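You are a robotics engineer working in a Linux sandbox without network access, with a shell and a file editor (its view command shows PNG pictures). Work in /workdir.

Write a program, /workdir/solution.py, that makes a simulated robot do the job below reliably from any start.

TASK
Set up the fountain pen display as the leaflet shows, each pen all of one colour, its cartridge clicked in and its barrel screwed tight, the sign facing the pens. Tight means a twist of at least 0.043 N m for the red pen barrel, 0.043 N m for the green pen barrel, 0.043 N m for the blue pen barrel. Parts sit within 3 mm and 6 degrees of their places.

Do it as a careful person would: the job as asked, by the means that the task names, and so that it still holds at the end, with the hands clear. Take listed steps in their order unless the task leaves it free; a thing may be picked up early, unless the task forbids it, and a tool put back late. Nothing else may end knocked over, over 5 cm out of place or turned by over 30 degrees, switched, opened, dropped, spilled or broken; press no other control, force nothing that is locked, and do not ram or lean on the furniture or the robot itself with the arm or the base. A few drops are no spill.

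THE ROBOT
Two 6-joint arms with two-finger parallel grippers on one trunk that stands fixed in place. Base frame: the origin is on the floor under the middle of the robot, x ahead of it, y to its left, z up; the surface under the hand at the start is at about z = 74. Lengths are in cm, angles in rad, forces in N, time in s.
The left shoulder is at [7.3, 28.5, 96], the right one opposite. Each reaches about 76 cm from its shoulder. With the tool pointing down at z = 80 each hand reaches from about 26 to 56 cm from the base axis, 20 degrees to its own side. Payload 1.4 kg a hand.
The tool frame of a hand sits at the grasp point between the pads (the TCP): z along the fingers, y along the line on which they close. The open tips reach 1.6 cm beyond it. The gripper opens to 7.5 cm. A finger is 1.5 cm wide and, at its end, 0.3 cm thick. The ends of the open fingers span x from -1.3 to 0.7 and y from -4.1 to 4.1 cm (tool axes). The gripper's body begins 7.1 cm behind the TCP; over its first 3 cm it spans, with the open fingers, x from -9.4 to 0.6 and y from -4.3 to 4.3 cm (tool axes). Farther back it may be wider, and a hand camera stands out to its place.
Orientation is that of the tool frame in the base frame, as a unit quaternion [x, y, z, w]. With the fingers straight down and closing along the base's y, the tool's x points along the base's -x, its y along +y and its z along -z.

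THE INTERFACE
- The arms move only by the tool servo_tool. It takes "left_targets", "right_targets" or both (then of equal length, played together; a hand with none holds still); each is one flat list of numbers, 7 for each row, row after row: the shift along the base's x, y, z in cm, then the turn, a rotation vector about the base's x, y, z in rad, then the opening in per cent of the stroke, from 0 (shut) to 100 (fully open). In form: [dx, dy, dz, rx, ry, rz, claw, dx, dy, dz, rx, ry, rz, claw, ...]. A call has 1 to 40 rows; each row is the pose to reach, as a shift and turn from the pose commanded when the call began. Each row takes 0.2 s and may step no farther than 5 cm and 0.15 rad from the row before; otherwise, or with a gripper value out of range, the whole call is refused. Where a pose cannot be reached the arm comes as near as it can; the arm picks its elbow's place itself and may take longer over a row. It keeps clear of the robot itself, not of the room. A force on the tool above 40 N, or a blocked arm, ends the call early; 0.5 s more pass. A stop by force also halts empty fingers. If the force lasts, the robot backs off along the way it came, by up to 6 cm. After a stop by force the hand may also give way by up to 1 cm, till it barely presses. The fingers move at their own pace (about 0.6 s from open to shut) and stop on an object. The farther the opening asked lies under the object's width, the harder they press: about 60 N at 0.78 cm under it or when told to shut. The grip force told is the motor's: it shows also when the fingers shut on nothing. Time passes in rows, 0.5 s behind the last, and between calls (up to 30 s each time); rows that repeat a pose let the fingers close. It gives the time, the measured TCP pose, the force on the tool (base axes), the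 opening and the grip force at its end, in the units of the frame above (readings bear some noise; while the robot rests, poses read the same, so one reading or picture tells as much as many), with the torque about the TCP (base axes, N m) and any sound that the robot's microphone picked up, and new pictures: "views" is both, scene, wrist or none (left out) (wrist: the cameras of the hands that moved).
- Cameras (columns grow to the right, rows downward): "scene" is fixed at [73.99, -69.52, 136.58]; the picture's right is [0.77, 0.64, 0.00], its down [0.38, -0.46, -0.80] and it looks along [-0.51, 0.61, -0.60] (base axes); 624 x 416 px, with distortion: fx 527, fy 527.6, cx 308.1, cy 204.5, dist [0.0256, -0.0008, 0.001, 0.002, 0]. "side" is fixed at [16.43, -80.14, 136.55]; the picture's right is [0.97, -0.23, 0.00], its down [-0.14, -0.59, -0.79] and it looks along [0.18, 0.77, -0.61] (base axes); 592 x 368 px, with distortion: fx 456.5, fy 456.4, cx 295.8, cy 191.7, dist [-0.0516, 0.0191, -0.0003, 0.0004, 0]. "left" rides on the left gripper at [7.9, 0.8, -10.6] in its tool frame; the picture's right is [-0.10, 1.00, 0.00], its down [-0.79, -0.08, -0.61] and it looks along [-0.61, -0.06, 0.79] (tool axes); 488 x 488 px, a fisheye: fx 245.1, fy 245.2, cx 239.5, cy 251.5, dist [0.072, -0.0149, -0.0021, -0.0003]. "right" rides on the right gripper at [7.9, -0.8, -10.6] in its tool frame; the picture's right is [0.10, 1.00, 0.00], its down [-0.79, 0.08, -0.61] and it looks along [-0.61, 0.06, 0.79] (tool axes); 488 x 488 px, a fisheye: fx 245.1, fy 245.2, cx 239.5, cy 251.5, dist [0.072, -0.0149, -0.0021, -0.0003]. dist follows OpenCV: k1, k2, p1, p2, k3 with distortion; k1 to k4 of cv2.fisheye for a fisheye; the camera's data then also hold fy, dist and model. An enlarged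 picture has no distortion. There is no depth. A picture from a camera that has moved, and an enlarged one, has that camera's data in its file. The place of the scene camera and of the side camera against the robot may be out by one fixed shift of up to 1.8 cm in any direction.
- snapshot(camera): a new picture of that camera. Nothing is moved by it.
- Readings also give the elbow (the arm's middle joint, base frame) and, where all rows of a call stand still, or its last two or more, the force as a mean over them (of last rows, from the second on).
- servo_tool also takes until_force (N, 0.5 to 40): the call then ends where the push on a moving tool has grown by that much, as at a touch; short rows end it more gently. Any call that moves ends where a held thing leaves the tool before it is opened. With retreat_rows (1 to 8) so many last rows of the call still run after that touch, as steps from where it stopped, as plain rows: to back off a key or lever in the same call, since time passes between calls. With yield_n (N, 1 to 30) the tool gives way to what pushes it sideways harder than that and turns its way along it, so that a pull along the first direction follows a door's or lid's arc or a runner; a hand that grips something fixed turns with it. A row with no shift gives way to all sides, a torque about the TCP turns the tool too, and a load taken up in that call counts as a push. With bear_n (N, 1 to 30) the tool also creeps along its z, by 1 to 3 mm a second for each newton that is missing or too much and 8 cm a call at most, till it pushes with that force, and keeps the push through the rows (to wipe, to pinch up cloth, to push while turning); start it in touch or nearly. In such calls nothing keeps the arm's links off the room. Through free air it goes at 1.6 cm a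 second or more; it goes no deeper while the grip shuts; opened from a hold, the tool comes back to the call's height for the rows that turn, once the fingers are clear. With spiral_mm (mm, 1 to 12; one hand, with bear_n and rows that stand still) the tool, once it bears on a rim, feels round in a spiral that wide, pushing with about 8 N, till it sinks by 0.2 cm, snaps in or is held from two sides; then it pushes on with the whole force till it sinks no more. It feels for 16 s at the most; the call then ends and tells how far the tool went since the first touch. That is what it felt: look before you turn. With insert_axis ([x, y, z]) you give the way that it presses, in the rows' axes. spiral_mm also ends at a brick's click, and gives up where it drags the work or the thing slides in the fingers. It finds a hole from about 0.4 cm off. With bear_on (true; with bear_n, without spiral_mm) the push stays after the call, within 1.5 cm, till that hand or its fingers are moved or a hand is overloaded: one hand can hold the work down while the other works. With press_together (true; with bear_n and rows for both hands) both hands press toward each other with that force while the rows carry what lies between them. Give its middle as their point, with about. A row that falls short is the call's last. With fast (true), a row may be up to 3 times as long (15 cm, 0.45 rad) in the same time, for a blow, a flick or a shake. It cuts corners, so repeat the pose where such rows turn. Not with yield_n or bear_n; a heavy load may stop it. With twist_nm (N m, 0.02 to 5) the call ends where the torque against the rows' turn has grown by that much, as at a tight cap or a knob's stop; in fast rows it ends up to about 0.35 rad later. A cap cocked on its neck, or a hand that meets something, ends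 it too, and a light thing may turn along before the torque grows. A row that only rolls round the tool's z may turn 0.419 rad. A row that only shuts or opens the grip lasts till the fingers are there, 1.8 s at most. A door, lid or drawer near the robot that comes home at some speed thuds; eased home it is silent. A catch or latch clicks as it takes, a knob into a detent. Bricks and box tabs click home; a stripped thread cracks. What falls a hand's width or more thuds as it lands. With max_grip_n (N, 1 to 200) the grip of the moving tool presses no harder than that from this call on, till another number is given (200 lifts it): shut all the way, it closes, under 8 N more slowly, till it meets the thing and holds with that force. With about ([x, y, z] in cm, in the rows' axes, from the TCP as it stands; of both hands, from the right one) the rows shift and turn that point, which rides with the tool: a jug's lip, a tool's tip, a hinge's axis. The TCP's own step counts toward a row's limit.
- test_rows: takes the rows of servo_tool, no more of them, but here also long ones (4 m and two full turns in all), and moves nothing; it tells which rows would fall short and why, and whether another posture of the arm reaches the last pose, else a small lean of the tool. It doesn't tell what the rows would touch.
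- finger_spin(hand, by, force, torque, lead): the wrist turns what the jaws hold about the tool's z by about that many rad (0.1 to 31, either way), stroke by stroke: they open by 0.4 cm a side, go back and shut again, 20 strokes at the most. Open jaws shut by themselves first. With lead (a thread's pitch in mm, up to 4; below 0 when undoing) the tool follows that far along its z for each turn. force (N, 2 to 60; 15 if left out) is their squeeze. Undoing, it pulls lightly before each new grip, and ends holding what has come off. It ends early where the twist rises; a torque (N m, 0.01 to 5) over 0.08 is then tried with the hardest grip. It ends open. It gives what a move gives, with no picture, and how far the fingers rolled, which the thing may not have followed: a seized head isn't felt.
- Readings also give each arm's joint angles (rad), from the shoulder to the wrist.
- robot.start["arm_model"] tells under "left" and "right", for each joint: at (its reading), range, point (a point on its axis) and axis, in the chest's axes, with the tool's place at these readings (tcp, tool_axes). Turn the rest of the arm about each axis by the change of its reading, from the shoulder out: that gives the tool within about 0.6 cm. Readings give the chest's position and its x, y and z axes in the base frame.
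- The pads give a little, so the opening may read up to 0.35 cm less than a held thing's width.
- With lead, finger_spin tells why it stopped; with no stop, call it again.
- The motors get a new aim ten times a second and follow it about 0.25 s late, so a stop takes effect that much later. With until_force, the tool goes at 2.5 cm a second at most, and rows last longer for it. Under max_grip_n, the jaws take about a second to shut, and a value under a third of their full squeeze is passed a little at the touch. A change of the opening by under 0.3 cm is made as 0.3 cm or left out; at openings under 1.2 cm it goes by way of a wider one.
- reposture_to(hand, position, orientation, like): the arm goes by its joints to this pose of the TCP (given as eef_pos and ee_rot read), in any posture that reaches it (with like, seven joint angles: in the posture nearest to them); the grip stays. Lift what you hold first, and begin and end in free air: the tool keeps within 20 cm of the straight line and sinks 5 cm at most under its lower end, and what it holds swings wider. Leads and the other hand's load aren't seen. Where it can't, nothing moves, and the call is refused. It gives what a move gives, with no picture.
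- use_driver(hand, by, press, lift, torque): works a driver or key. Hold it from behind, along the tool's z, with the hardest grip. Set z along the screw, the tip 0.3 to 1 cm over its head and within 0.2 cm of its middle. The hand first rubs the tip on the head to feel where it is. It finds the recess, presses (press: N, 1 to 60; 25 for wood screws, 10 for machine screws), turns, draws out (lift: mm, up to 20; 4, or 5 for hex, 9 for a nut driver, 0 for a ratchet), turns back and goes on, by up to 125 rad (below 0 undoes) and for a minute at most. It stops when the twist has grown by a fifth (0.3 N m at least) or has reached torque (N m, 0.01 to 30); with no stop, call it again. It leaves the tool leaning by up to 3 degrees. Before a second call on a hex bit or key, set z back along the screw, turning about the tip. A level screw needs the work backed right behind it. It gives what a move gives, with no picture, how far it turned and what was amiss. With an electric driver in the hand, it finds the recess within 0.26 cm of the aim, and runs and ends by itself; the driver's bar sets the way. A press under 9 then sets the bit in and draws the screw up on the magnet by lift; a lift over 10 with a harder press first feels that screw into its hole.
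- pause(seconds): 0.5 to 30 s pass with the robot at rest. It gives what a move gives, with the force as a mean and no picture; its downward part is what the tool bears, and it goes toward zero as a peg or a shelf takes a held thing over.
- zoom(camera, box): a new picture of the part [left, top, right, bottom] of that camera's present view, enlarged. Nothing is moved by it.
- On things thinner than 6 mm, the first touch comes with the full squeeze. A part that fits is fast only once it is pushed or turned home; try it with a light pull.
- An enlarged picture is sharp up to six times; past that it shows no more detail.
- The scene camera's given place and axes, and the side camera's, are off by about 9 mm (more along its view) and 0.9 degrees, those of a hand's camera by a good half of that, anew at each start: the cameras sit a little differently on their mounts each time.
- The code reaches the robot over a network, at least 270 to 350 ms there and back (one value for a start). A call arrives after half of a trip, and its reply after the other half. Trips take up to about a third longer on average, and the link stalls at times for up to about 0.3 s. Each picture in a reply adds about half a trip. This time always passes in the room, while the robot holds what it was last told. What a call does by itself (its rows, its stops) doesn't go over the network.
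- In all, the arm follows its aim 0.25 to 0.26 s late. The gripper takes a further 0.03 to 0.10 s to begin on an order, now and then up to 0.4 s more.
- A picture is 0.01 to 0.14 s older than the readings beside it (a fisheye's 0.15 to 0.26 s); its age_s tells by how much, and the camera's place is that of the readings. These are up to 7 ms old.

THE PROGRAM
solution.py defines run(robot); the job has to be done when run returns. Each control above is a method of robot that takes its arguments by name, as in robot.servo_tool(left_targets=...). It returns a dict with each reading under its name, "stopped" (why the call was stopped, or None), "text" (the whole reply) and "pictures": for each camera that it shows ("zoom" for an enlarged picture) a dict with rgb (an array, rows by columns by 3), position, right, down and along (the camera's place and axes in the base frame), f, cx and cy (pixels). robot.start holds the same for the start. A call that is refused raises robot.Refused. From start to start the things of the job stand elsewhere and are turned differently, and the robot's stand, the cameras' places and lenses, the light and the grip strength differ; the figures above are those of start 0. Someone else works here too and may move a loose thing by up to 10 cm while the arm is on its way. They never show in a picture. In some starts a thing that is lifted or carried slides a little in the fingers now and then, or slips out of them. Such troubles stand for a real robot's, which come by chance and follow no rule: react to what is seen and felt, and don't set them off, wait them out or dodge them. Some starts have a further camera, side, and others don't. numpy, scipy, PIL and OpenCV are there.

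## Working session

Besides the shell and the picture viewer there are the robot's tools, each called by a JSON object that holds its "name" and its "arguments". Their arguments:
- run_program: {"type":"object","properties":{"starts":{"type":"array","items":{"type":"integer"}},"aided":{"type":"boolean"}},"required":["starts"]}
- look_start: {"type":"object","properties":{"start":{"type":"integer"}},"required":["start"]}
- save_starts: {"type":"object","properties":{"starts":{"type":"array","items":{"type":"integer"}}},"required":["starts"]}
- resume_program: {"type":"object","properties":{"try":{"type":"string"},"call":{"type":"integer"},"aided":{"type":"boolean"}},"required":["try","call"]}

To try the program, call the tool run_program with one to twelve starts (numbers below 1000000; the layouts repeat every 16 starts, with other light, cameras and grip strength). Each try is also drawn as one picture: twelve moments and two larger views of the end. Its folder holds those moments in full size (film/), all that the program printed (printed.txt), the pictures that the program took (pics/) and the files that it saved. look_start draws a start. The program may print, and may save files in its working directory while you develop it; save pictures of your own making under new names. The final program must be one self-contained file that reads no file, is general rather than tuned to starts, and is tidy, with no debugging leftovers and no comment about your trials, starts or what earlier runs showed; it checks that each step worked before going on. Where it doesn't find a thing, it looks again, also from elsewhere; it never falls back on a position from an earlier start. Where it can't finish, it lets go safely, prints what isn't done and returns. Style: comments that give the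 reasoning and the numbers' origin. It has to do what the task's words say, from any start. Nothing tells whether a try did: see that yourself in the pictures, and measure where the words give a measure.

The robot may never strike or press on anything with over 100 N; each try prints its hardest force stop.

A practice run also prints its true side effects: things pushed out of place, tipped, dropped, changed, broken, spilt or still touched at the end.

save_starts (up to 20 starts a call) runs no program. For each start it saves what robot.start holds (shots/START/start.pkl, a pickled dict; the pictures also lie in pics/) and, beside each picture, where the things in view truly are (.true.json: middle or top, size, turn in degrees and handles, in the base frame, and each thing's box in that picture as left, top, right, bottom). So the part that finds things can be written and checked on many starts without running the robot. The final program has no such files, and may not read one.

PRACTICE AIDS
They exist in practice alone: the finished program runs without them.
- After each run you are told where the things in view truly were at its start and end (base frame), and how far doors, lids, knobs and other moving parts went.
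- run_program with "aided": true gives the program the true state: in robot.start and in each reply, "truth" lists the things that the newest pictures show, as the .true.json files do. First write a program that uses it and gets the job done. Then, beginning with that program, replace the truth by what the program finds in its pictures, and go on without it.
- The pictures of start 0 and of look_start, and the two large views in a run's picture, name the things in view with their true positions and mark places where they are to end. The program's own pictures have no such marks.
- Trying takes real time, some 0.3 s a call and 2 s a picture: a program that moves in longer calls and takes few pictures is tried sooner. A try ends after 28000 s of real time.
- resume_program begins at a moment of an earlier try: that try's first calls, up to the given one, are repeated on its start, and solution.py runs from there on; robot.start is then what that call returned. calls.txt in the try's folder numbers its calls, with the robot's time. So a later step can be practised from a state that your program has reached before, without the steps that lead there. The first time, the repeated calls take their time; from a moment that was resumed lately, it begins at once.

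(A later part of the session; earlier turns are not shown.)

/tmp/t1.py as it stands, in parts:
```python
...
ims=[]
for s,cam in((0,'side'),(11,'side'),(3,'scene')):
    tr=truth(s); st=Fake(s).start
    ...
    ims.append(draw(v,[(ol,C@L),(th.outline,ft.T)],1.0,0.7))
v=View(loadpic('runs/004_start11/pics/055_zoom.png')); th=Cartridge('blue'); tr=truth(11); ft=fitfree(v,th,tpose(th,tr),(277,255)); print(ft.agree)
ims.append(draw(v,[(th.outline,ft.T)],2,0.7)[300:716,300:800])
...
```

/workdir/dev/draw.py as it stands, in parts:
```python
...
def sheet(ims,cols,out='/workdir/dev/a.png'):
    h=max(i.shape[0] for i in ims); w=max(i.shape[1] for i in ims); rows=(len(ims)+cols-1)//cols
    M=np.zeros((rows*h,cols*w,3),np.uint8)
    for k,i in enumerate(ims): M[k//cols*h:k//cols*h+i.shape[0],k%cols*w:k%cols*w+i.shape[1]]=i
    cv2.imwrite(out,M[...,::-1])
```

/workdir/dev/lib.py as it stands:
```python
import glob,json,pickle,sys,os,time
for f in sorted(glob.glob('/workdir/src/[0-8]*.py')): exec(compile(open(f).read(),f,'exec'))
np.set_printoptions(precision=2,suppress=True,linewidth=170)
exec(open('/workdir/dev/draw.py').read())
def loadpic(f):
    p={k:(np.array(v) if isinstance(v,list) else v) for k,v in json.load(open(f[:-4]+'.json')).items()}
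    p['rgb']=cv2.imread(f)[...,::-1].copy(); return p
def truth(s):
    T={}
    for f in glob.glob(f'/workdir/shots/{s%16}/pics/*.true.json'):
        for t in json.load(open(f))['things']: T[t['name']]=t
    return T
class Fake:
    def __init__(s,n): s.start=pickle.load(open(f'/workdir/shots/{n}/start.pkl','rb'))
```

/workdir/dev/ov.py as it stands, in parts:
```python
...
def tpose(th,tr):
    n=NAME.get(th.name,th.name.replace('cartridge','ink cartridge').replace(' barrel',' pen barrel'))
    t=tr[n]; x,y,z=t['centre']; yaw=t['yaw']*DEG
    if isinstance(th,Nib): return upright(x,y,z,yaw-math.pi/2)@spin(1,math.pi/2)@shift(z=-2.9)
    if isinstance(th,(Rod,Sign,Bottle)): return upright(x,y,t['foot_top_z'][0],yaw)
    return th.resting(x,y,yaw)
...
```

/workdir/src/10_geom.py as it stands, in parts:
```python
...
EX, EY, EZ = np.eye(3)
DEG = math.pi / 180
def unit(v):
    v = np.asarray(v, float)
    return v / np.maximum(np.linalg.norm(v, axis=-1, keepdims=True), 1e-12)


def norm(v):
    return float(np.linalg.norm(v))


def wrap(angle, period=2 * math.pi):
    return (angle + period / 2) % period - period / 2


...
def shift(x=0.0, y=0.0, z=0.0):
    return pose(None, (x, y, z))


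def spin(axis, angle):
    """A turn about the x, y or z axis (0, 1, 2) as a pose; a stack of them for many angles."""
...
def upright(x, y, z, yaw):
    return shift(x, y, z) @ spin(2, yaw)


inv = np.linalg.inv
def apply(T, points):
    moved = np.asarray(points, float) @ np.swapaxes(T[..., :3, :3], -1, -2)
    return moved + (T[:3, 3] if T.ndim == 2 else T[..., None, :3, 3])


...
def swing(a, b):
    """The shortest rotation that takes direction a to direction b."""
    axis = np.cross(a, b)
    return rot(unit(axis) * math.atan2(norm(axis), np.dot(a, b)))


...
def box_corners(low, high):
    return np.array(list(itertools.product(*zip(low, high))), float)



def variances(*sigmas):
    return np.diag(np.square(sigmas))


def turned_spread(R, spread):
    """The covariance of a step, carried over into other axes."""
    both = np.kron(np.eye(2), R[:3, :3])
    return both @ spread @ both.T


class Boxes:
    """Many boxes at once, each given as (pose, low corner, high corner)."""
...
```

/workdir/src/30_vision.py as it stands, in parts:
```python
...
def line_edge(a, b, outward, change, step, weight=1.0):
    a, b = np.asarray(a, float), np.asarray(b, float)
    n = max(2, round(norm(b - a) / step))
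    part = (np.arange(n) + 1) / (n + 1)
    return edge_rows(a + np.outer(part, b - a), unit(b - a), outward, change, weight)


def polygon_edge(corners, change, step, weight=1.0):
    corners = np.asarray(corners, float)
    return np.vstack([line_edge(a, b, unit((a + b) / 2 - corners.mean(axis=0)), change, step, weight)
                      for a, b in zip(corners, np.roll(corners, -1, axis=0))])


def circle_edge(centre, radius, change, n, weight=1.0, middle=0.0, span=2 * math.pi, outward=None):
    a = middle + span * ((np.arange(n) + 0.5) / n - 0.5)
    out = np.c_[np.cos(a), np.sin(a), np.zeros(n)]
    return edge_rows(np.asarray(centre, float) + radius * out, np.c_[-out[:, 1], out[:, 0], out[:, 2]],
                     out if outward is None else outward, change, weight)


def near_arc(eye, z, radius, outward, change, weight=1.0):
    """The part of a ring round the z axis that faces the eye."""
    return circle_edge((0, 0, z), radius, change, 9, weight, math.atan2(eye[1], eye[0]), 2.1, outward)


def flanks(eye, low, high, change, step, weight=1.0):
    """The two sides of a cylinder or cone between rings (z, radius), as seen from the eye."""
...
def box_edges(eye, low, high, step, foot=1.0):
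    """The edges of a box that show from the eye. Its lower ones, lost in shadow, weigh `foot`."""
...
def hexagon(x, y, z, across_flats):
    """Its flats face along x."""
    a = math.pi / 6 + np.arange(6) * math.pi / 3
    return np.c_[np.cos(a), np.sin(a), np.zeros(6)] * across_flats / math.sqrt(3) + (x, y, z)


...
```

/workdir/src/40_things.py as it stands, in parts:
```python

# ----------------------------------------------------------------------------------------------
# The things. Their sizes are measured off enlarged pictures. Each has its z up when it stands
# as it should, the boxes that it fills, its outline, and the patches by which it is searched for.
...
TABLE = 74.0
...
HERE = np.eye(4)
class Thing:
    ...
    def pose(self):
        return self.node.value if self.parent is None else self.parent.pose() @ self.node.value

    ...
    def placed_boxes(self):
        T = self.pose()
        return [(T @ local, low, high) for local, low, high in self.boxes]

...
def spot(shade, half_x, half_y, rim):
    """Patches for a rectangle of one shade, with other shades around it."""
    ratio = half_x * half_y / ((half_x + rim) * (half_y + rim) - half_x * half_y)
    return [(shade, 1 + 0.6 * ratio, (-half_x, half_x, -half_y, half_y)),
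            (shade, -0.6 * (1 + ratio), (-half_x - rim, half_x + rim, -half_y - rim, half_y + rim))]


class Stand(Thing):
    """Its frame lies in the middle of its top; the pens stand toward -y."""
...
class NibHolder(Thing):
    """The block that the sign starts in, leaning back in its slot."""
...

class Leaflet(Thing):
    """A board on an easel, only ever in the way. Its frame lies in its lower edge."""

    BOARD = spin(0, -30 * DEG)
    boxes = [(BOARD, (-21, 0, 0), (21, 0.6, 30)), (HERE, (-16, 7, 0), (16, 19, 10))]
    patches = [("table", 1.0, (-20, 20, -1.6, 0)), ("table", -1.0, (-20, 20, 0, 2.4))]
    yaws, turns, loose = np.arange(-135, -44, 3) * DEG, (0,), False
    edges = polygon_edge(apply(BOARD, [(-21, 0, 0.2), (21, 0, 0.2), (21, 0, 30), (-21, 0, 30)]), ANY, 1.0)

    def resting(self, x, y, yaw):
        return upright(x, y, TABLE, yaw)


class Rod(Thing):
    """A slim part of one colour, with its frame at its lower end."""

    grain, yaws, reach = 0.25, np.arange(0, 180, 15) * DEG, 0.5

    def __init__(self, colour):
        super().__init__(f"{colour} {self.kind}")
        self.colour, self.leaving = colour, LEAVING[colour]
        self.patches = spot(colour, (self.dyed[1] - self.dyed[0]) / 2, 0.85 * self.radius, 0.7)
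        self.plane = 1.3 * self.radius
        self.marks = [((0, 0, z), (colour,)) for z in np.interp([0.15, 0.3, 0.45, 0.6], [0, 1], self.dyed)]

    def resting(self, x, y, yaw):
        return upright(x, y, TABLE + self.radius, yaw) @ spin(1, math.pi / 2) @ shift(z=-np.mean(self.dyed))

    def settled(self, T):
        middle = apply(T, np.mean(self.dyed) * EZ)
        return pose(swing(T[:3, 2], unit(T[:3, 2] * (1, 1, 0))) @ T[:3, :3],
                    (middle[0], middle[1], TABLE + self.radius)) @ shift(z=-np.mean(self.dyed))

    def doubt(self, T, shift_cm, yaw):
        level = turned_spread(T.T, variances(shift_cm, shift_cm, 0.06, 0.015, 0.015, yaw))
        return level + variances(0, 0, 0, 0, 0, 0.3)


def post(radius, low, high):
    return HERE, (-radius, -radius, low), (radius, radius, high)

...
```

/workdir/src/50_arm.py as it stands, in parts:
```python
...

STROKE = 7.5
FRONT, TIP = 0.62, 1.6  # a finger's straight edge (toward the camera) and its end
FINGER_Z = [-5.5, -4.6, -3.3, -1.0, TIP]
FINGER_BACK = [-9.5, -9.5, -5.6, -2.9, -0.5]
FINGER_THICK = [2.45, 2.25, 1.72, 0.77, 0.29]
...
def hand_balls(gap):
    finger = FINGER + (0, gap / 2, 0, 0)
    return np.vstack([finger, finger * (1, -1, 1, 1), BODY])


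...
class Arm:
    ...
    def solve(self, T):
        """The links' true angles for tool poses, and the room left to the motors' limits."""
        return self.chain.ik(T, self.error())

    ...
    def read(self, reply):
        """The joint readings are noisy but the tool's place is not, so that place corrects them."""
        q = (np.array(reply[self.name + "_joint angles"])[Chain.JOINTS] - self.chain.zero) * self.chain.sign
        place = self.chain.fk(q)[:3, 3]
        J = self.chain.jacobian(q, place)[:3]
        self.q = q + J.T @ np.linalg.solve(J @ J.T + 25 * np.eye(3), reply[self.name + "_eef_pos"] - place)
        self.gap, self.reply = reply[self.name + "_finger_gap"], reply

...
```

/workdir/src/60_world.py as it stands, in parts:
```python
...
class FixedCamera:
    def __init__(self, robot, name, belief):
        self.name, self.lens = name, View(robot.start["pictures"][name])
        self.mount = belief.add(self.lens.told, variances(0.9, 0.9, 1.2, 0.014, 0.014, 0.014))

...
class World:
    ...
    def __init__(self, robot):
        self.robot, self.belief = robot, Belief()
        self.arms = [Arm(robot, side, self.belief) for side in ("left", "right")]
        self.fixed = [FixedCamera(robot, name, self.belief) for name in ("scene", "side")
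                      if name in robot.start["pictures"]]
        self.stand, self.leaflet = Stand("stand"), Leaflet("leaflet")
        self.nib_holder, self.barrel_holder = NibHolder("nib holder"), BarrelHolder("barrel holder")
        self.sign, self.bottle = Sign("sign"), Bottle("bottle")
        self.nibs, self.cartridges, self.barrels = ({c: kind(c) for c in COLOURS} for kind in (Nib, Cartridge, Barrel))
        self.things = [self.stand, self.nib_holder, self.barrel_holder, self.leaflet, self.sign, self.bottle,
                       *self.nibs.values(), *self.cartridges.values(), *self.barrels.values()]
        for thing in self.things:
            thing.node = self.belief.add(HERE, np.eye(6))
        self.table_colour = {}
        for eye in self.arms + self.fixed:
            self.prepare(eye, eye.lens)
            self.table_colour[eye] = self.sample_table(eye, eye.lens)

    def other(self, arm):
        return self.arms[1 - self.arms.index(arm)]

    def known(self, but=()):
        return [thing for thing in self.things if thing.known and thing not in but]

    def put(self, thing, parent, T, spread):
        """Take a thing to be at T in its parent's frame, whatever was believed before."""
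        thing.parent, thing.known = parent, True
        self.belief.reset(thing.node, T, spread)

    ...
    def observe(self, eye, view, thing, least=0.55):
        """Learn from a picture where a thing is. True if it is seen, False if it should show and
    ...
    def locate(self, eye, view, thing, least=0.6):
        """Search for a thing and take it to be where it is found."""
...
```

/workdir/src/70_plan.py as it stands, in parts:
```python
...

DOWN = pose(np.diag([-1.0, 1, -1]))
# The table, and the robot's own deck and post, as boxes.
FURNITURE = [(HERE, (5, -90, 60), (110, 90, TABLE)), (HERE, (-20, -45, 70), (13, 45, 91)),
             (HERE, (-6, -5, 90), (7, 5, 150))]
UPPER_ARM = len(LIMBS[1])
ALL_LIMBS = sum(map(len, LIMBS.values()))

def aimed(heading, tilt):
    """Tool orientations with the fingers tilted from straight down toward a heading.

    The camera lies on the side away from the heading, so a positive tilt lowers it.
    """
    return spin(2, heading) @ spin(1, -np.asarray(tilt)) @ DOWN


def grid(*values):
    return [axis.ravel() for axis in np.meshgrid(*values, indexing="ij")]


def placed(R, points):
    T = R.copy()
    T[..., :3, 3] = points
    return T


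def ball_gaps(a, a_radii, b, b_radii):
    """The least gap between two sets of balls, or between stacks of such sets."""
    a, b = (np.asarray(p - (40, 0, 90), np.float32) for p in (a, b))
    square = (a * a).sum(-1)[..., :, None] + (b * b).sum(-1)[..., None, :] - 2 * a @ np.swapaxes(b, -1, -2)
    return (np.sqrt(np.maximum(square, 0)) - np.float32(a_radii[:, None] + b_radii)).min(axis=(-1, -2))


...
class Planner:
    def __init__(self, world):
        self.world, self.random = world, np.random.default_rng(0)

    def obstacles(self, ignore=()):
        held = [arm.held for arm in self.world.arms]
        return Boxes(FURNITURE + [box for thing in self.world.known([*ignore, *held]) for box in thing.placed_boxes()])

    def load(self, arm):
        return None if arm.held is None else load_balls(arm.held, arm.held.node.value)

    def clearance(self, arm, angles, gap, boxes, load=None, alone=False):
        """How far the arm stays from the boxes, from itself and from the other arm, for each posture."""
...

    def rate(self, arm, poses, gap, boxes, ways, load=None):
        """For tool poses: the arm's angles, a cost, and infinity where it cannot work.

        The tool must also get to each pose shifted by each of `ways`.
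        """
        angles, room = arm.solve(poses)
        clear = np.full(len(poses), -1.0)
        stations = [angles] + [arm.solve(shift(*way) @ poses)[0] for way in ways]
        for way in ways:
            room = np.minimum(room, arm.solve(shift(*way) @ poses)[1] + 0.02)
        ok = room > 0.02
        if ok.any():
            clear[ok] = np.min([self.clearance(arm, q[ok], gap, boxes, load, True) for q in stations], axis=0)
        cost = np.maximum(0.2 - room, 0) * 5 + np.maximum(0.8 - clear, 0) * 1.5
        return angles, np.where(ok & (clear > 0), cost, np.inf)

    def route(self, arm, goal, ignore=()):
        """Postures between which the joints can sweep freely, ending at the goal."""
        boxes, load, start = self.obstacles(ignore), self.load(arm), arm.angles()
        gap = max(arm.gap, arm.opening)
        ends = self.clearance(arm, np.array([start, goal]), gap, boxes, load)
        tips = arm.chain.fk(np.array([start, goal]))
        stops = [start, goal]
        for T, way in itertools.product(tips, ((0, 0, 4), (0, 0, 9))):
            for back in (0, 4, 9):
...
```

View /workdir/dev/a.png

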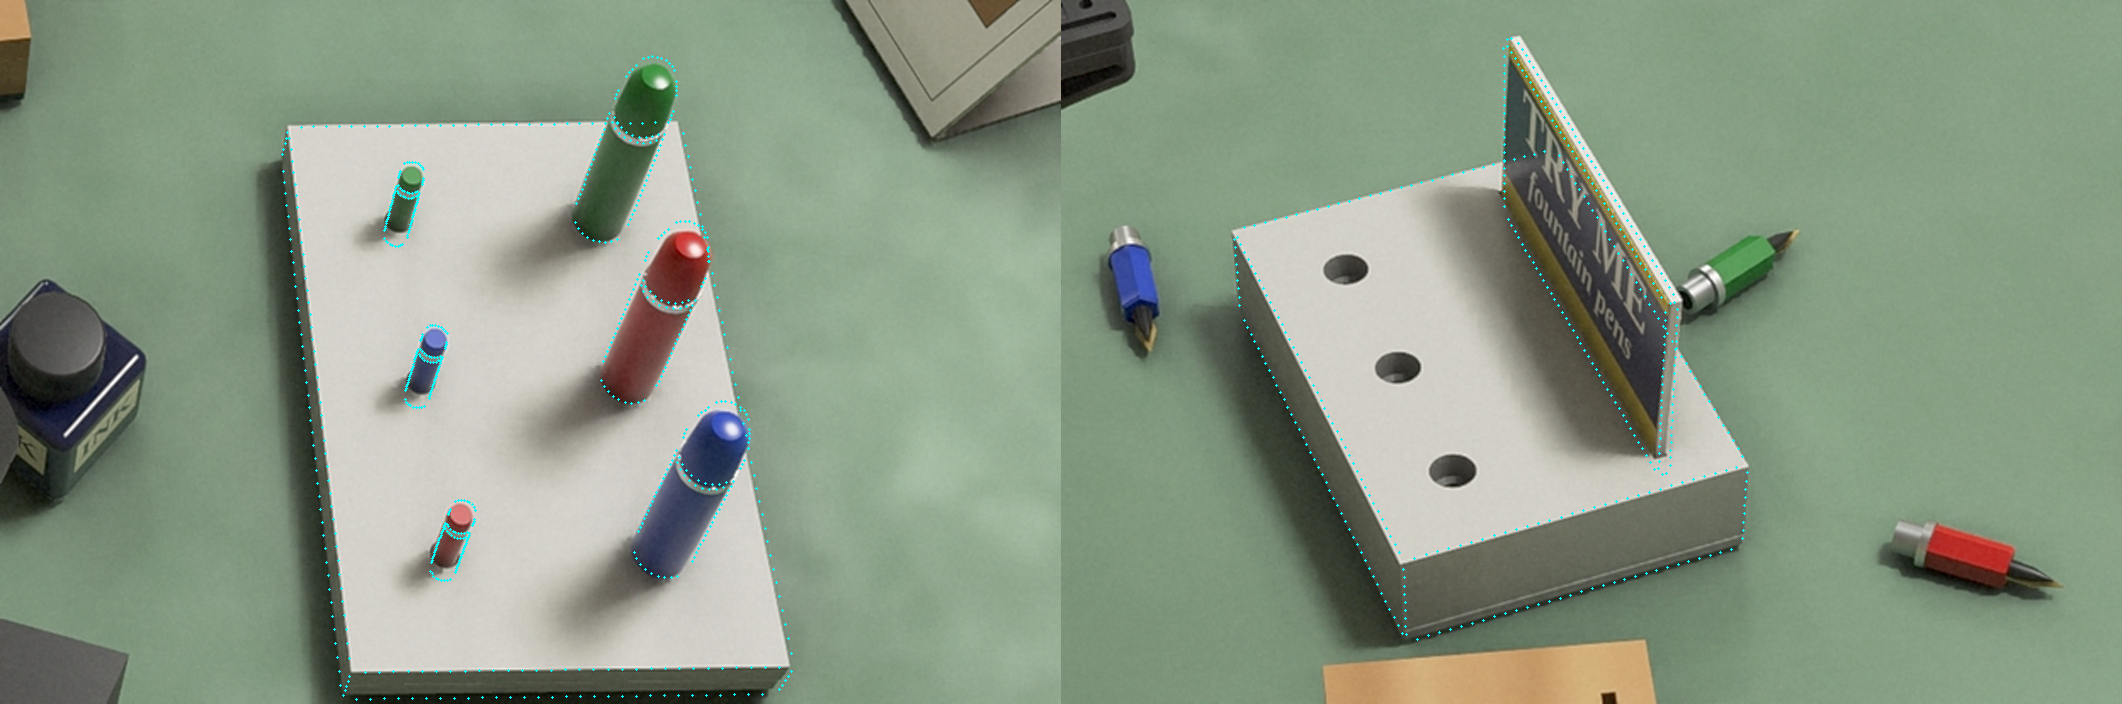

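```bash
cd /workdir; grep -l leaflet shots/*/pics/*.true.json | tr '\n' ' '; sed -i "s/((0,'side'),(11,'side'),(3,'scene'))/((0,'side'),(0,'scene'))/" /tmp/t1.py; sed -i "s/^v=View(loadpic('runs\/004/ims.append(cv2.imread('shots\/11\/pics\/000_side.png')[...,::-1])\nv=View(loadpic('runs\/004/" /tmp/t1.py; python /tmp/t1.py
```

```text
shots/0/pics/000_left.true.json shots/0/pics/000_right.true.json shots/0/pics/000_scene.true.json shots/0/pics/000_side.true.json 0.9079391891891893
1.0
0.7914110429447853
0.5116279069767442
0.8015503875968992
```

View /workdir/dev/a.png

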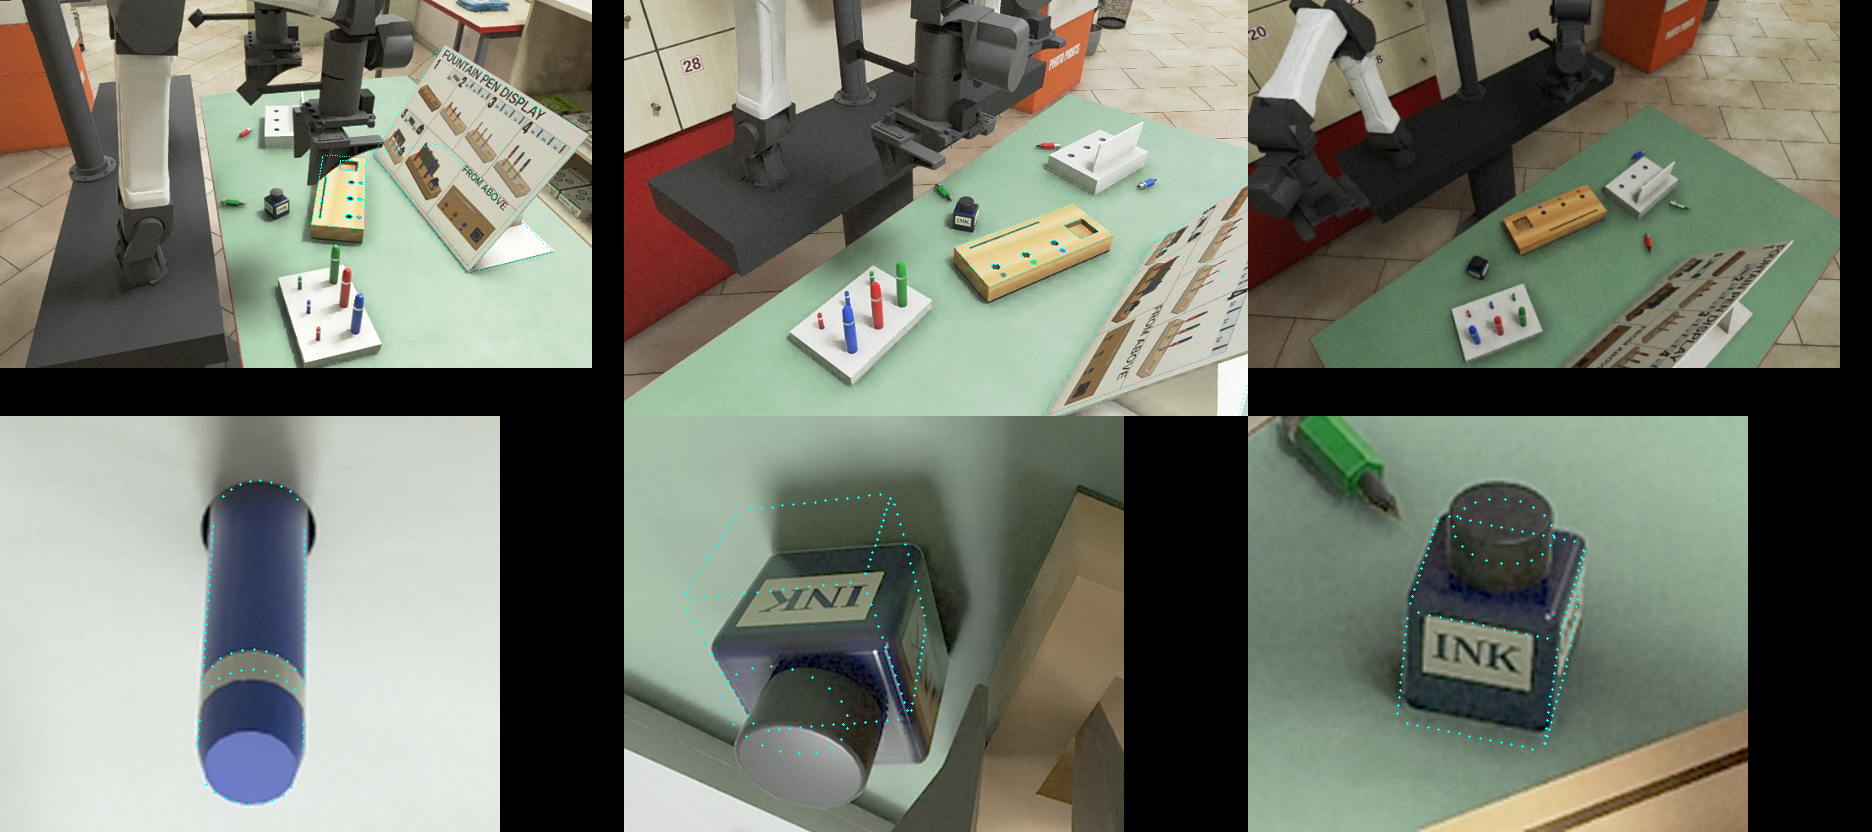

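```bash
cd /workdir; python - <<'E'
# --- split hand shape into its own file ahead of the things
a=open('src/50_arm.py').read()
k=a.index('# ----------------------------------------------------------------------------------------------\n# An arm:')
hand,arm=a[:k].rstrip('\n')+'\n','\n\n'+a[k:]
p=open('src/70_plan.py').read()
i,j=p.index('def aimed'),p.index('def ball_gaps')
helpers=p[i:j]
p=p[:i]+p[j:]
p=p.replace("DOWN = pose(np.diag([-1.0, 1, -1]))\n","")
hand=hand.replace('FRONT, TIP = 0.62, 1.6  # a finger\'s straight edge (toward the camera) and its end',
 'FRONT, BACK, TIP = 0.62, -0.5, 1.6  # a finger\'s end: its x (the camera is at the front) and its z')
hand=hand.replace('-2.9, -0.5]','-2.9, BACK]').replace('STROKE = 7.5','STROKE = 7.5\nDOWN = pose(np.diag([-1.0, 1, -1]))')
hand+='\n\n'+helpers+'''def from_the_top(low, tilt):
    """A tool pose that pinches the z axis from above, with the fingertips down to height `low`.

    A tilted finger meets the axis near its lowest corner, so that much of its pad lies on it.
    """
    x = (FRONT + BACK) / 2 + 0.38 * np.clip(tilt / 25, -1, 1)
    dip = max((corner - x) * math.sin(tilt * DEG) for corner in (FRONT, BACK))
    return shift(z=low + dip) @ aimed(0, tilt * DEG) @ shift(-x, 0, -TIP)


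def from_the_side(z, tilt, past):
    """A tool pose that pinches the z axis at height z, with the fingertips `past` beyond it."""
    behind = (past - (FRONT - BACK) / 2 * abs(math.cos(tilt * DEG))) / abs(math.sin(tilt * DEG))
    return shift(z=z) @ aimed(0, tilt * DEG) @ shift(-(FRONT + BACK) / 2, 0, behind - TIP)


class Grip:
    """A way to hold a thing: the tool's pose in its frame. With a final one it can be set in place."""

    def __init__(self, T, width, cost, final, kind=None):
        self.T, self.width, self.cost, self.final, self.kind = T, width, cost, final, kind


def all_round(grips, count, fold):
    """Grips from `count` headings round the z axis. Those that the thing's symmetry (`fold` times
    in a turn) makes alike are of one kind."""
    return [Grip(spin(2, 2 * math.pi * k / count) @ grip.T, grip.width, grip.cost, grip.final,
                 (grip, k % max(1, count // fold))) for grip in grips for k in range(count)]


def top_grips(low, width, cost=0.0):
    """A tilt of about 15 degrees keeps the hand under its wrist, where it is stiffest."""
    return [Grip(from_the_top(low, tilt), width, cost + ((tilt - 15) / 35) ** 2, True)
            for tilt in (-15, 0, 10, 20, 30, 38, 45, 52, 59)]


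def side_grips(z, past, width):
    return [Grip(from_the_side(z, way * (90 + lean), past), width, (lean / 40) ** 2, False)
            for way in (-1, 1) for lean in (-55, -45, -30, -15, 0, 15, 30, 45, 55)]
'''
open('src/38_hand.py','w').write(hand); open('src/50_arm.py','w').write(arm); open('src/70_plan.py','w').write(p)

s=open('src/40_things.py').read()
a=s.index('class Leaflet')
s=s[:a]+'''class Leaflet(Thing):
    """A board on an easel, only ever in the way. Its frame lies in its lower edge."""

    BOARD = spin(0, -28 * DEG)
    boxes = [(BOARD, (-21, 0, 0), (21, 0.6, 29.7)), (HERE, (-21, 0, 0), (21, 19.3, 0.5))]
    patches = [("table", 1.0, (-20, 20, -1.6, 0)), ("table", -1.0, (-20, 20, 0, 2.4))]
    yaws, turns, loose = np.arange(-135, -44, 3) * DEG, (0,), False
    edges = polygon_edge(apply(BOARD, [(-21, 0, 0.2), (21, 0, 0.2), (21, 0, 29.7), (-21, 0, 29.7)]), ANY, 1.0)

    def resting(self, x, y, yaw):
        return upright(x, y, TABLE, yaw)


class Part(Thing):
    """A thing that has to be set in a place: `seat`, in the frame of the thing `base`.

    It is free above its seat from the height `clear` on, and a close fit below `entry`.
    """

    fold = 1        # how many times in a turn about its z it looks the same
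    squeeze = 25    # N
    base = seat = None

    def seats(self):
        return self.base.pose() @ self.seat @ spin(2, 2 * math.pi * np.arange(self.fold) / self.fold)

    def grip_frame(self):
        """The pose that its grips are counted from."""
        return self.pose()

    def face(self, direction):
        """The way across it, near this direction of its frame, in which flat pads come to lie."""
        angle = math.atan2(direction[1], direction[0])
        angle -= wrap(angle - self.first_face, self.faces_apart)
        return np.array([math.cos(angle), math.sin(angle), 0])


class Rod(Part):
    """A slim part of one colour, with its frame at its lower end."""

    grain, yaws, reach = 0.25, np.arange(0, 180, 15) * DEG, 0.5
    fold, first_face, faces_apart = 24, 0.0, 1e-6

    def __init__(self, colour):
        super().__init__(f"{colour} {self.kind}")
        self.colour, self.leaving = colour, LEAVING[colour]
        self.patches = spot(colour, (self.dyed[1] - self.dyed[0]) / 2, 0.85 * self.radius, 0.7)
        self.plane = 1.3 * self.radius
        self.marks = [((0, 0, z), (colour,)) for z in np.interp([0.15, 0.3, 0.45, 0.6], [0, 1], self.dyed)]

    def resting(self, x, y, yaw):
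        return upright(x, y, TABLE + self.radius, yaw) @ spin(1, math.pi / 2) @ shift(z=-np.mean(self.dyed))

    def settled(self, T):
        middle = apply(T, np.mean(self.dyed) * EZ)
        return pose(swing(T[:3, 2], unit(T[:3, 2] * (1, 1, 0))) @ T[:3, :3],
                    (middle[0], middle[1], TABLE + self.radius)) @ shift(z=-np.mean(self.dyed))

    def doubt(self, T, shift_cm, yaw):
        level = turned_spread(T.T, variances(shift_cm, shift_cm, 0.06, 0.015, 0.015, yaw))
        return level + variances(0, 0, 0, 0, 0, 0.3)

    def grip_frame(self):
        """Lying, it is gripped from straight above however it has rolled."""
        T = self.pose()
        return T @ spin(2, math.atan2(-T[2, 1], -T[2, 0])) if self.parent is None else T


def post(radius, low, high):
    return HERE, (-radius, -radius, low), (radius, radius, high)


class Nib(Rod):
    """From its point up: nib and feed, the coloured hexagon, a steel collar, the threaded spigot."""

    kind, radius, length, dyed = "nib unit", 0.73, 5.8, (1.86, 4.6)
    FLATS, RIM, COLLAR, SPIGOT = 1.26, 0.775, 4.9, 0.555
    boxes = [post(0.35, 0, 1.86), post(0.64, 1.86, 4.6), post(RIM, 4.6, COLLAR), post(SPIGOT, COLLAR, length)]
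    fold, faces_apart, clear, entry, squeeze = 6, 60 * DEG, 3.06, 1.2, 45
    grips = all_round(top_grips(COLLAR + 0.12, 2 * SPIGOT) + side_grips(2.6, 0.5, FLATS), 24, fold)

    def outline(self, eye):
        low, high = self.dyed
        ridges = hexagon(0, 0, 0, self.FLATS)
        facing = (ridges + np.roll(ridges, -1, axis=0)) / 2
        shown = facing @ eye > (self.FLATS / 2) ** 2
        parts = [flanks(eye, (self.COLLAR, self.SPIGOT), (self.length, self.SPIGOT), ANY, 0.15, 0.7),
                 flanks(eye, (high, self.RIM), (self.COLLAR, self.RIM), ANY, 0.1, 0.5),
                 near_arc(eye, self.COLLAR, self.RIM, EZ, ANY, 0.4),
                 near_arc(eye, self.length, self.SPIGOT, EZ, ANY, 0.5),
                 near_arc(eye, high, self.RIM if eye[2] > high else 0.66, EZ, self.leaving)]
        for k, (ridge, after) in enumerate(zip(ridges, np.roll(ridges, -1, axis=0))):
            ends = ridge + (low + 0.2) * EZ, ridge + (high - 0.3) * EZ
            if shown[k] != shown[k - 1]:
                parts.append(line_edge(*ends, ridge, self.leaving, 0.13))
            elif shown[k]:
                parts.append(line_edge(*ends, ridge, ANY, 0.25, 0.25))
            # The hexagon ends in a short chamfer. Seen from the point, its colour ends at the far side.
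            if shown[k] == (eye[2] > low - 0.1 * norm(eye)):
                parts.append(line_edge(0.9 * ridge + low * EZ, 0.9 * after + low * EZ, -EZ, self.leaving, 0.15))
        if eye[2] > self.length + 0.3 * math.hypot(eye[0], eye[1]):
            parts.append(circle_edge((0, 0, self.length), 0.37, LIGHTER, 16))
        return np.vstack(parts)


class Tube(Rod):
    """A round part: coloured, with a pale band."""

    def outline(self, eye):
        r, (below, above) = self.radius, self.band
        parts = [flanks(eye, low, high, self.leaving, self.length / 28) for low, high in self.sides]
        parts += [near_arc(eye, below, r, EZ, self.leaving), near_arc(eye, above, r, -EZ, self.leaving)]
        for way, (z, radius) in ((-1, self.sides[0][0]), (1, self.sides[-1][1])):
            facing = way * (eye[2] - z) > 0
            parts.append(near_arc(-eye if facing else eye, z, radius, way * EZ, self.leaving, 0.7))
        return np.vstack(parts)


class Cartridge(Tube):
    kind, radius, length, dyed, band = "cartridge", 0.35, 3.8, (0, 3.8), (2.8, 3.1)
    sides = [((0.0, 0.35), (2.8, 0.35)), ((3.1, 0.35), (3.8, 0.3))]
    boxes = [post(radius, 0, length)]
    clear = entry = 1.2
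    seat = shift(z=Nib.length - entry)
    grips = all_round(top_grips(2.1, 2 * radius) + side_grips(0.8, 0.25, 2 * radius), 24, 24)


class Barrel(Tube):
    kind, radius, length, dyed, band = "barrel", 0.775, 8.4, (0, 8.4), (5.8, 6.1)
    sides = [((0.0, radius), (5.8, radius)), ((6.1, radius), (6.6, radius)), ((6.6, radius), (8.4, 0.42))]
    boxes = [post(radius, 0, length)]
    seat, entry = shift(z=Nib.COLLAR), Nib.length - Nib.COLLAR
    clear = entry + Cartridge.length - Cartridge.entry
    grips = all_round(top_grips(4.4, 2 * radius) + side_grips(1.5, 0.55, 2 * radius), 24, 24)


class Sign(Part):
    """Its frame lies in its lower edge; the print faces -y."""

    LOW, HIGH = (-7, -0.2, 0), (7, 0.2, 7.5)
    boxes = [(HERE, LOW, HIGH)]
    first_face, faces_apart = math.pi / 2, math.pi
    clear = entry = 1.0
    seat = shift(*Stand.SLOT, -entry)
    grips = all_round([Grip(shift(x=x) @ grip.T, 0.4, grip.cost + (x / 6) ** 2, True)
                       for x in (-5.5, -3, 0, 3, 5.5) for grip in top_grips(5.3, 0.4)]
                      + [Grip(shift(x=-5.4) @ from_the_top(5, tilt), 0.4, 3, True) for tilt in (68, 78, 90, -30)], 2, 1)

    def outline(self, eye):
        return box_edges(eye, self.LOW, self.HIGH, 0.35)


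class Bottle(Part):
    """Its frame lies in the middle of its base."""

    SHOULDER, CAP, TOP = 3.8, 1.3, 5.6
    boxes = [post(2, 0, SHOULDER), post(CAP, SHOULDER, TOP)]
    plane, grain, reach = 2.5, 0.4, 0.9
    yaws, turns = (0,), np.arange(0, 90, 22.5) * DEG
    patches = [("table", -1.0, (-2, 2, -2, 2)), ("table", 0.9, (-5.5, 5.5, -5.5, 5.5)), ("dark", 0.5, (-2, 2, -2, 2))]
    marks = [((x, y, SHOULDER), ("dark", "white", "blue")) for x in (-1.3, 1.3) for y in (-1.3, 1.3)]
    fold, first_face, faces_apart = 4, 0.0, math.pi / 2
    clear = entry = 1.2
    seat = shift(*Stand.RECESS, -entry)
    grips = all_round(top_grips(1.8, 4.0), 4, fold) + all_round(top_grips(SHOULDER + 0.3, 2 * CAP, 0.7), 24, fold)

    def outline(self, eye):
        labels = [polygon_edge(apply(turned, [(-1.5, -2, 1.1), (1.5, -2, 1.1), (1.5, -2, 2.8), (-1.5, -2, 2.8)]),
                               -LIGHTER, 0.25) for turned in spin(2, np.arange(4) * math.pi / 2) if eye @ turned[:3, 1] < -4]
        return np.vstack(labels + [box_edges(eye, (-1.95, -1.95, 0), (1.95, 1.95, self.SHOULDER), 0.4, 0.5) * np.r_[np.ones(12), 0.4],
                                   circle_edge((0, 0, self.TOP), self.CAP, ANY, 20, 0.6),
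                                   flanks(eye, (self.SHOULDER + 0.3, self.CAP), (self.TOP, self.CAP), ANY, 0.3, 0.4)])
'''
open('src/40_things.py','w').write(s)

w=open('src/60_world.py').read()
w=w.replace("variances(0.9, 0.9, 1.2, 0.014","variances(1.2, 1.2, 1.7, 0.014")
w=w.replace('''        for thing in self.things:
            thing.node = self.belief.add(HERE, np.eye(6))
''','''        for thing in self.things:
            thing.node = self.belief.add(HERE, np.eye(6))
        self.sign.base = self.bottle.base = self.stand
        for colour, nib in self.nibs.items():
            nib.base, nib.seat = self.stand, shift(*Stand.SOCKETS[colour], -Nib.clear)
            self.cartridges[colour].base = self.barrels[colour].base = nib
''')
open('src/60_world.py','w').write(w)

p=open('src/70_plan.py').read()
p=p.replace('''# The table, and the robot's own deck and post, as boxes.
FURNITURE = [(HERE, (5, -90, 60), (110, 90, TABLE)), (HERE, (-20, -45, 70), (13, 45, 91)),
             (HERE, (-6, -5, 90), (7, 5, 150))]''','''TABLE_TOP = [(HERE, (5, -90, 60), (110, 90, TABLE))]
TRUNK = [(HERE, (-20, -45, 70), (13, 45, 91)), (HERE, (-6, -5, 90), (7, 5, 150))]  # its deck and its post''')
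i,j=p.index('    def obstacles'),p.index('    def load(')
p=p[:i]+'''    def obstacles(self, ignore=(), table=TABLE_TOP):
        things = self.world.known([*ignore, *(arm.held for arm in self.world.arms)])
        return Boxes(table + TRUNK + self.unexplored + [box for thing in things for box in thing.placed_boxes()])

'''+p[j:]
p=p.replace("self.world, self.random = world, np.random.default_rng(0)","self.world, self.random, self.unexplored = world, np.random.default_rng(0), []")
i,j=p.index('    def rate('),p.index('    def route(')
p=p[:i]+'''    def rate(self, arm, poses, gap, lift, touched, load=None):
        """A cost for working at each tool pose, coming down on it from `lift` above; infinite where
        the arm cannot. It is meant to come close to the table and to the things in `touched`."""
        stations = [arm.solve(shift(z=height) @ poses) for height in np.linspace(0, lift, 2 + int(lift / 3))]
        room = np.minimum(stations[0][1], np.min([room for _, room in stations[1:]], axis=0) + 0.02)
        cost, ok = np.full(len(poses), np.inf), room > 0.02
        if ok.any():
            centres, radii = arm.balls(stations[0][0][ok], gap)
            close = Boxes(TABLE_TOP + [box for thing in touched[1:] for box in thing.placed_boxes()])
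            ok[ok] = (close.distance(centres) - radii).min(axis=1) > 0
        if ok.any():
            boxes = self.obstacles(touched, [])
            clear = np.min([self.clearance(arm, angles[ok], gap, boxes, load, True) for angles, _ in stations], axis=0)
            cost[ok] = np.where(clear > 0, np.maximum(0.2 - room[ok], 0) * 8 + np.maximum(1 - clear, 0) ** 2 * 2, np.inf)
        return cost

    def picks(self, arm, part):
        """For each of a part's grips, the cost of picking it up so, and the opening to come with."""
        poses, widths = part.grip_frame() @ np.array([grip.T for grip in part.grips]), [grip.width for grip in part.grips]
        cost, opening = np.full(len(poses), np.inf), np.zeros(len(poses))
        touched = [part] + ([] if part.parent is None else [part.parent])
        # Where a wall is near, the fingers come with less to spare, at the risk of brushing the part.
        for spare, risk in ((1.5, 0), (0.9, 0.5), (0.5, 1.5)):
            for width in set(widths):
                some = np.flatnonzero(np.equal(widths, width) & (cost > risk + 0.3))
                rated = risk + self.rate(arm, poses[some], width + spare, 5, touched)
                opening[some[rated < cost[some]]] = width + spare
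                cost[some] = np.minimum(cost[some], rated)
        # Pads that close aslant on a lying part lift one side of it off the table.
        return cost + 6 * poses[:, 2, 1] ** 2 + [grip.cost for grip in part.grips], opening

    def bases(self, part):
        """The part, and what it stands on and in once it is in place."""
        inside = [self.world.cartridges[part.colour]] if isinstance(part, Barrel) else []
        return [part, part.base, self.world.stand] + inside

    def placings(self, arm, part):
        """For each of a part's grips, the cost of setting it in place when it is held so."""
        best = {}
        for width in {grip.width for grip in part.grips if grip.final}:
            grips = [grip for grip in part.grips if grip.final and grip.width == width]
            poses = part.seats()[0] @ np.array([grip.T for grip in grips])
            for grip, cost in zip(grips, self.rate(arm, poses, width + 1, part.clear + 2.5, self.bases(part))):
                best[grip.kind] = min(best.get(grip.kind, np.inf), cost + grip.cost)
        return np.array([best.get(grip.kind, np.inf) for grip in part.grips])

    def handover(self, giver, held, gap, part, costs):
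        """Where to pass on a part that the giver holds at `held`, given a cost for each grip of
        the taker. Yields the giver's angles and the taker's grip, best first."""
        taker = self.world.other(giver)
        beside = held @ np.array([grip.T for grip in part.grips])
        # The robot's own guard lets the hands meet only when they point 80 degrees apart or more.
        some = np.flatnonzero(np.isfinite(costs) & (beside[:, 2, 2] < math.cos(80 * DEG)))
        own, clear = hand_balls(gap + 1), np.full(len(costs), -1.0)
        for k in some:
            balls = hand_balls(part.grips[k].width + 1.5)
            clear[k] = ball_gaps(apply(np.array([beside[k] @ shift(z=-back) for back in (0, 2, 5)]), balls[:, :3]),
                                 balls[:, 3], own[:, :3], own[:, 3]).min()
        costs = np.where(clear > 0.2, costs + 2 * np.maximum(1.2 - clear, 0) + np.maximum(beside[:, 2, 2] + 0.1, 0), np.inf)
        some = [k for k in np.argsort(costs)[:60] if np.isfinite(costs[k])]
        x, y, z, heading, tilt, roll = grid((30, 37, 44), (-10, 0, 10), (82, 88, 94), np.arange(-90, 91, 22.5) * DEG,
                                            np.arange(-15, 91, 15) * DEG, np.arange(-90, 91, 30) * DEG)
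        poses = placed(aimed(heading + np.arctan2(y - giver.chain.base[1, 3], x - 6), tilt) @ spin(2, roll), np.c_[x, y, z])
        angles, room = giver.solve(poses)
        poses, angles, room = (v[room > 0.12] for v in (poses, angles, room))
        boxes, options = self.obstacles(), []
        # Should the part fall, it is to fall only a little way, and on bare table.
        below = self.obstacles(table=[]).distance(poses[:, :3, 3] * (1, 1, 0) + (0, 0, TABLE + 1))
        given = np.maximum(0.3 - room, 0) * 4 + 0.05 * (poses[:, 2, 3] - 82) + 0.08 * np.maximum(6 - below, 0)
        for k in some:
            room = np.minimum(taker.solve(poses @ beside[k])[1], taker.solve(poses @ beside[k] @ shift(z=-6))[1])
            total = np.where(room > 0.1, costs[k] + given + np.maximum(0.3 - room, 0) * 4, np.inf)
            options += [(total[n], n, k) for n in np.argsort(total)[:150] if np.isfinite(total[n])]
        options.sort()
        for first in range(0, len(options), 60):
            _, n, k = (np.array(v) for v in zip(*options[first:first + 60]))
            back = giver.solve(poses[n] @ shift(z=-4))[0]
            ok = np.minimum(*(self.clearance(giver, q, gap + 1.5, boxes, None, True) for q in (angles[n], back))) > 1.5
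            mine, radii = giver.balls(angles[n], gap)
            for distance in (0, 6):
                q = taker.solve(poses[n] @ beside[k] @ shift(z=-distance))[0]
                theirs = taker.balls(q, 3.0)[0]
                ok &= self.clearance(taker, q, 3.0, boxes, None, True) > 1.5
                ok &= ball_gaps(mine[:, -ALL_LIMBS:], radii[-ALL_LIMBS:], theirs, radii) > 2.5
                ok &= ball_gaps(theirs[:, -ALL_LIMBS:], radii[-ALL_LIMBS:], mine, radii) > 2.5
            for a, b in zip(n[ok], k[ok]):
                yield angles[a], part.grips[b]

'''+p[j:]
open('src/70_plan.py','w').write(p)
E
cat >> dev/ov.py <<'E'
def true_world(s):
    w=World(Fake(s)); tr=truth(s); Z=1e-6*np.eye(6)
    for th in w.things:
        if th is w.leaflet: continue
        par={Cartridge:w.barrel_holder,Barrel:w.barrel_holder,Sign:w.nib_holder}.get(type(th))
        T=tpose(th,tr) if th is not w.sign else w.nib_holder.pose()@NibHolder.SIGN
        w.put(th,par,T if par is None else inv(par.pose())@T,Z)
    e=w.fixed[0]
    w.observe(e,e.lens,w.stand)
    if not w.locate(e,e.lens,w.leaflet,0.4): print('no leaflet')
    return w
E
cat > /tmp/t2.py <<'E'
exec(open('/workdir/dev/ov.py').read())
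for s in range(16):
    t0=time.time(); w=true_world(s); pl=Planner(w); out=[]
    for part in [*w.nibs.values(),*w.cartridges.values(),*w.barrels.values(),w.sign,w.bottle]:
        pk=[pl.picks(a,part)[0] for a in w.arms]; ps=[pl.placings(a,part) for a in w.arms]
        f=lambda x:'%.1f'%x if np.isfinite(x) else '-'
        if isinstance(part,Nib): out.append('%s/%s>%s/%s'%(f(pk[0].min()),f(pk[1].min()),f(ps[0].min()),f(ps[1].min())))
        else:
            d=min((pk[k]+ps[k]).min() for k in(0,1)); out.append(f(d) if d<5 else '[%s:%s/%s>%s/%s]'%(f(d),f(pk[0].min()),f(pk[1].min()),f(ps[0].min()),f(ps[1].min())))
        w.put(part,part.base,part.seat,1e-6*np.eye(6))
    print(s,*out,'L',w.leaflet.pose()[:2,3].round(),'%.0fs'%(time.time()-t0),flush=True)
E
python /tmp/t2.py
```

```text
Traceback (most recent call last):
  File "/tmp/t2.py", line 1, in <module>
    exec(open('/workdir/dev/ov.py').read())
    ~~~~^^^^^^^^^^^^^^^^^^^^^^^^^^^^^^^^^^^
  File "<string>", line 1, in <module>
  File "<string>", line 2, in <module>
  File "/workdir/src/40_things.py", line 263, in <module>
    class Bottle(Part):
  File "/workdir/src/40_things.py", line 271, in Bottle
    marks = [((x, y, SHOULDER), ("dark", "white", "blue")) for x in (-1.3, 1.3) for y in (-1.3, 1.3)]
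                     ^^^^^^^^
NameError: name 'SHOULDER' is not defined
```

```bash
cd /workdir; sed -i 's/marks = \[((x, y, SHOULDER), ("dark", "white", "blue")) for x in (-1.3, 1.3) for y in (-1.3, 1.3)\]/marks = [(corner, ("dark", "white", "blue")) for corner in rectangle(0, 0, SHOULDER, 1.3, 1.3)]/' src/40_things.py; python /tmp/t2.py
```

```text
0 0.0/1.6>0.4/0.0 -/1.1>0.2/0.0 0.0/->0.2/0.0 0.0 0.0 0.0 0.0 0.0 0.0 0.4 0.5 L [ 59. -11.] 1s
1 0.6/->0.4/0.4 0.0/1.2>0.2/0.2 -/->0.0/0.0 0.9 0.4 0.0 0.9 0.4 0.0 [-:1.3/->1.2/0.1] 0.4 L [68.  5.] 1s
2 0.6/->0.6/0.7 -/->0.4/1.1 -/->0.2/1.6 1.0 0.9 0.4 1.5 0.9 1.7 1.4 [6.5:3.5/0.2>0.8/-] L [72. 21.] 1s
3 -/->0.0/0.0 0.7/0.6>0.0/0.0 0.2/->0.2/0.0 0.0 0.0 0.0 0.1 0.0 0.0 0.6 0.4 L [66.  2.] 1s
4 0.3/2.2>1.1/0.2 0.0/0.0>0.4/0.2 0.6/->0.2/0.2 0.4 0.4 0.4 0.4 0.4 0.9 1.6 1.7 L [71. 11.] 1s
5 4.1/4.1>0.0/0.4 0.0/->0.0/0.2 0.0/0.5>0.2/0.0 0.7 0.4 0.0 0.9 0.4 0.0 [-:0.0/->3.2/1.3] 0.4 L [66.  3.] 1s
6 0.0/->1.1/0.2 0.0/->0.7/0.2 -/->0.4/0.2 0.4 0.4 0.4 0.4 0.4 0.9 [-:-/->1.0/0.2] 0.4 L [ 70. -16.] 1s
7 0.1/->0.7/1.7 1.9/0.0>0.4/0.7 -/->0.2/0.4 3.1 1.5 0.6 3.2 1.6 0.9 [-:-/->1.3/1.0] 0.4 L [ 72. -18.] 1s
8 3.7/->0.0/0.7 0.0/0.6>0.2/0.4 0.1/0.6>0.2/0.2 1.3 0.4 0.4 1.5 0.9 0.4 [-:0.0/->-/1.9] 0.4 L [72. -4.] 1s
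9 0.1/0.0>0.0/0.0 -/->0.0/0.0 0.0/1.0>0.2/0.0 0.0 0.0 0.0 0.0 0.0 0.0 3.5 1.4 L [64. -5.] 1s
10 4.4/->0.0/0.4 0.0/0.1>0.0/0.5 2.1/->0.0/1.1 0.5 0.4 0.9 0.9 1.4 2.2 0.1 [-:-/1.1>0.2/-] L [73. 11.] 1s
11 -/->0.0/0.0 -/->0.0/0.0 0.0/2.7>0.0/0.0 0.0 0.0 0.0 0.0 0.0 0.0 3.0 0.4 L [ 74. -12.] 1s
12 -/->0.0/0.0 -/->0.0/0.0 0.0/->0.2/0.0 0.0 0.0 0.0 0.4 0.4 0.4 0.9 0.4 L [ 74. -12.] 1s
13 1.8/->1.6/0.2 0.6/->1.0/0.4 1.6/5.1>0.6/0.4 0.4 0.8 0.9 0.7 0.9 1.3 [-:0.0/->1.6/1.2] 1.7 L [ 71. -11.] 1s
14 0.1/2.4>0.4/0.0 2.5/->0.2/0.0 -/->0.1/0.0 0.0 0.0 0.0 0.0 0.0 0.0 [-:-/2.4>0.2/0.1] 1.7 L [72. -7.] 1s
15 1.0/->0.4/0.0 0.0/0.1>0.2/0.0 0.0/->0.0/0.0 0.0 0.0 0.0 0.0 0.0 0.0 [-:0.6/->1.0/0.1] 0.4 L [67. -4.] 1s
```

```bash
cd /workdir; cat >> dev/ov.py <<'E'
def plan_map(w,x0=18,x1=78,y0=-12,y1=56,sc=7,text=''):
    im=np.full((int((x1-x0)*sc),int((y1-y0)*sc),3),40,np.uint8)
    px=lambda P:np.c_[(y1-P[:,1])*sc,(x1-P[:,0])*sc]
    for y in(30,-30):
        for r in(50,60): cv2.circle(im,tuple(int(v) for v in px(np.array([[6,y]]))[0]),r*sc,(70,70,70),1)
    for th in w.known():
        col={'red':(255,60,60),'green':(60,255,60),'blue':(90,140,255)}.get(getattr(th,'colour',''),(200,200,200))
        for T,lo,hi in th.placed_boxes():
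            cv2.polylines(im,[cv2.convexHull((16*px(apply(T,box_corners(lo,hi)))).astype(np.int32))],True,col,1,cv2.LINE_AA,4)
    cv2.putText(im,text,(3,14),0,0.5,(255,255,0),1)
    return im
E
cat > /tmp/t3.py <<'E'
exec(open('/workdir/dev/ov.py').read())
sheet([plan_map(true_world(s),text=str(s)) for s in (1,2,3,5,6,7,9,10,11,12,13,14)],4)
E
python /tmp/t3.py
```

```text
(no output)
```

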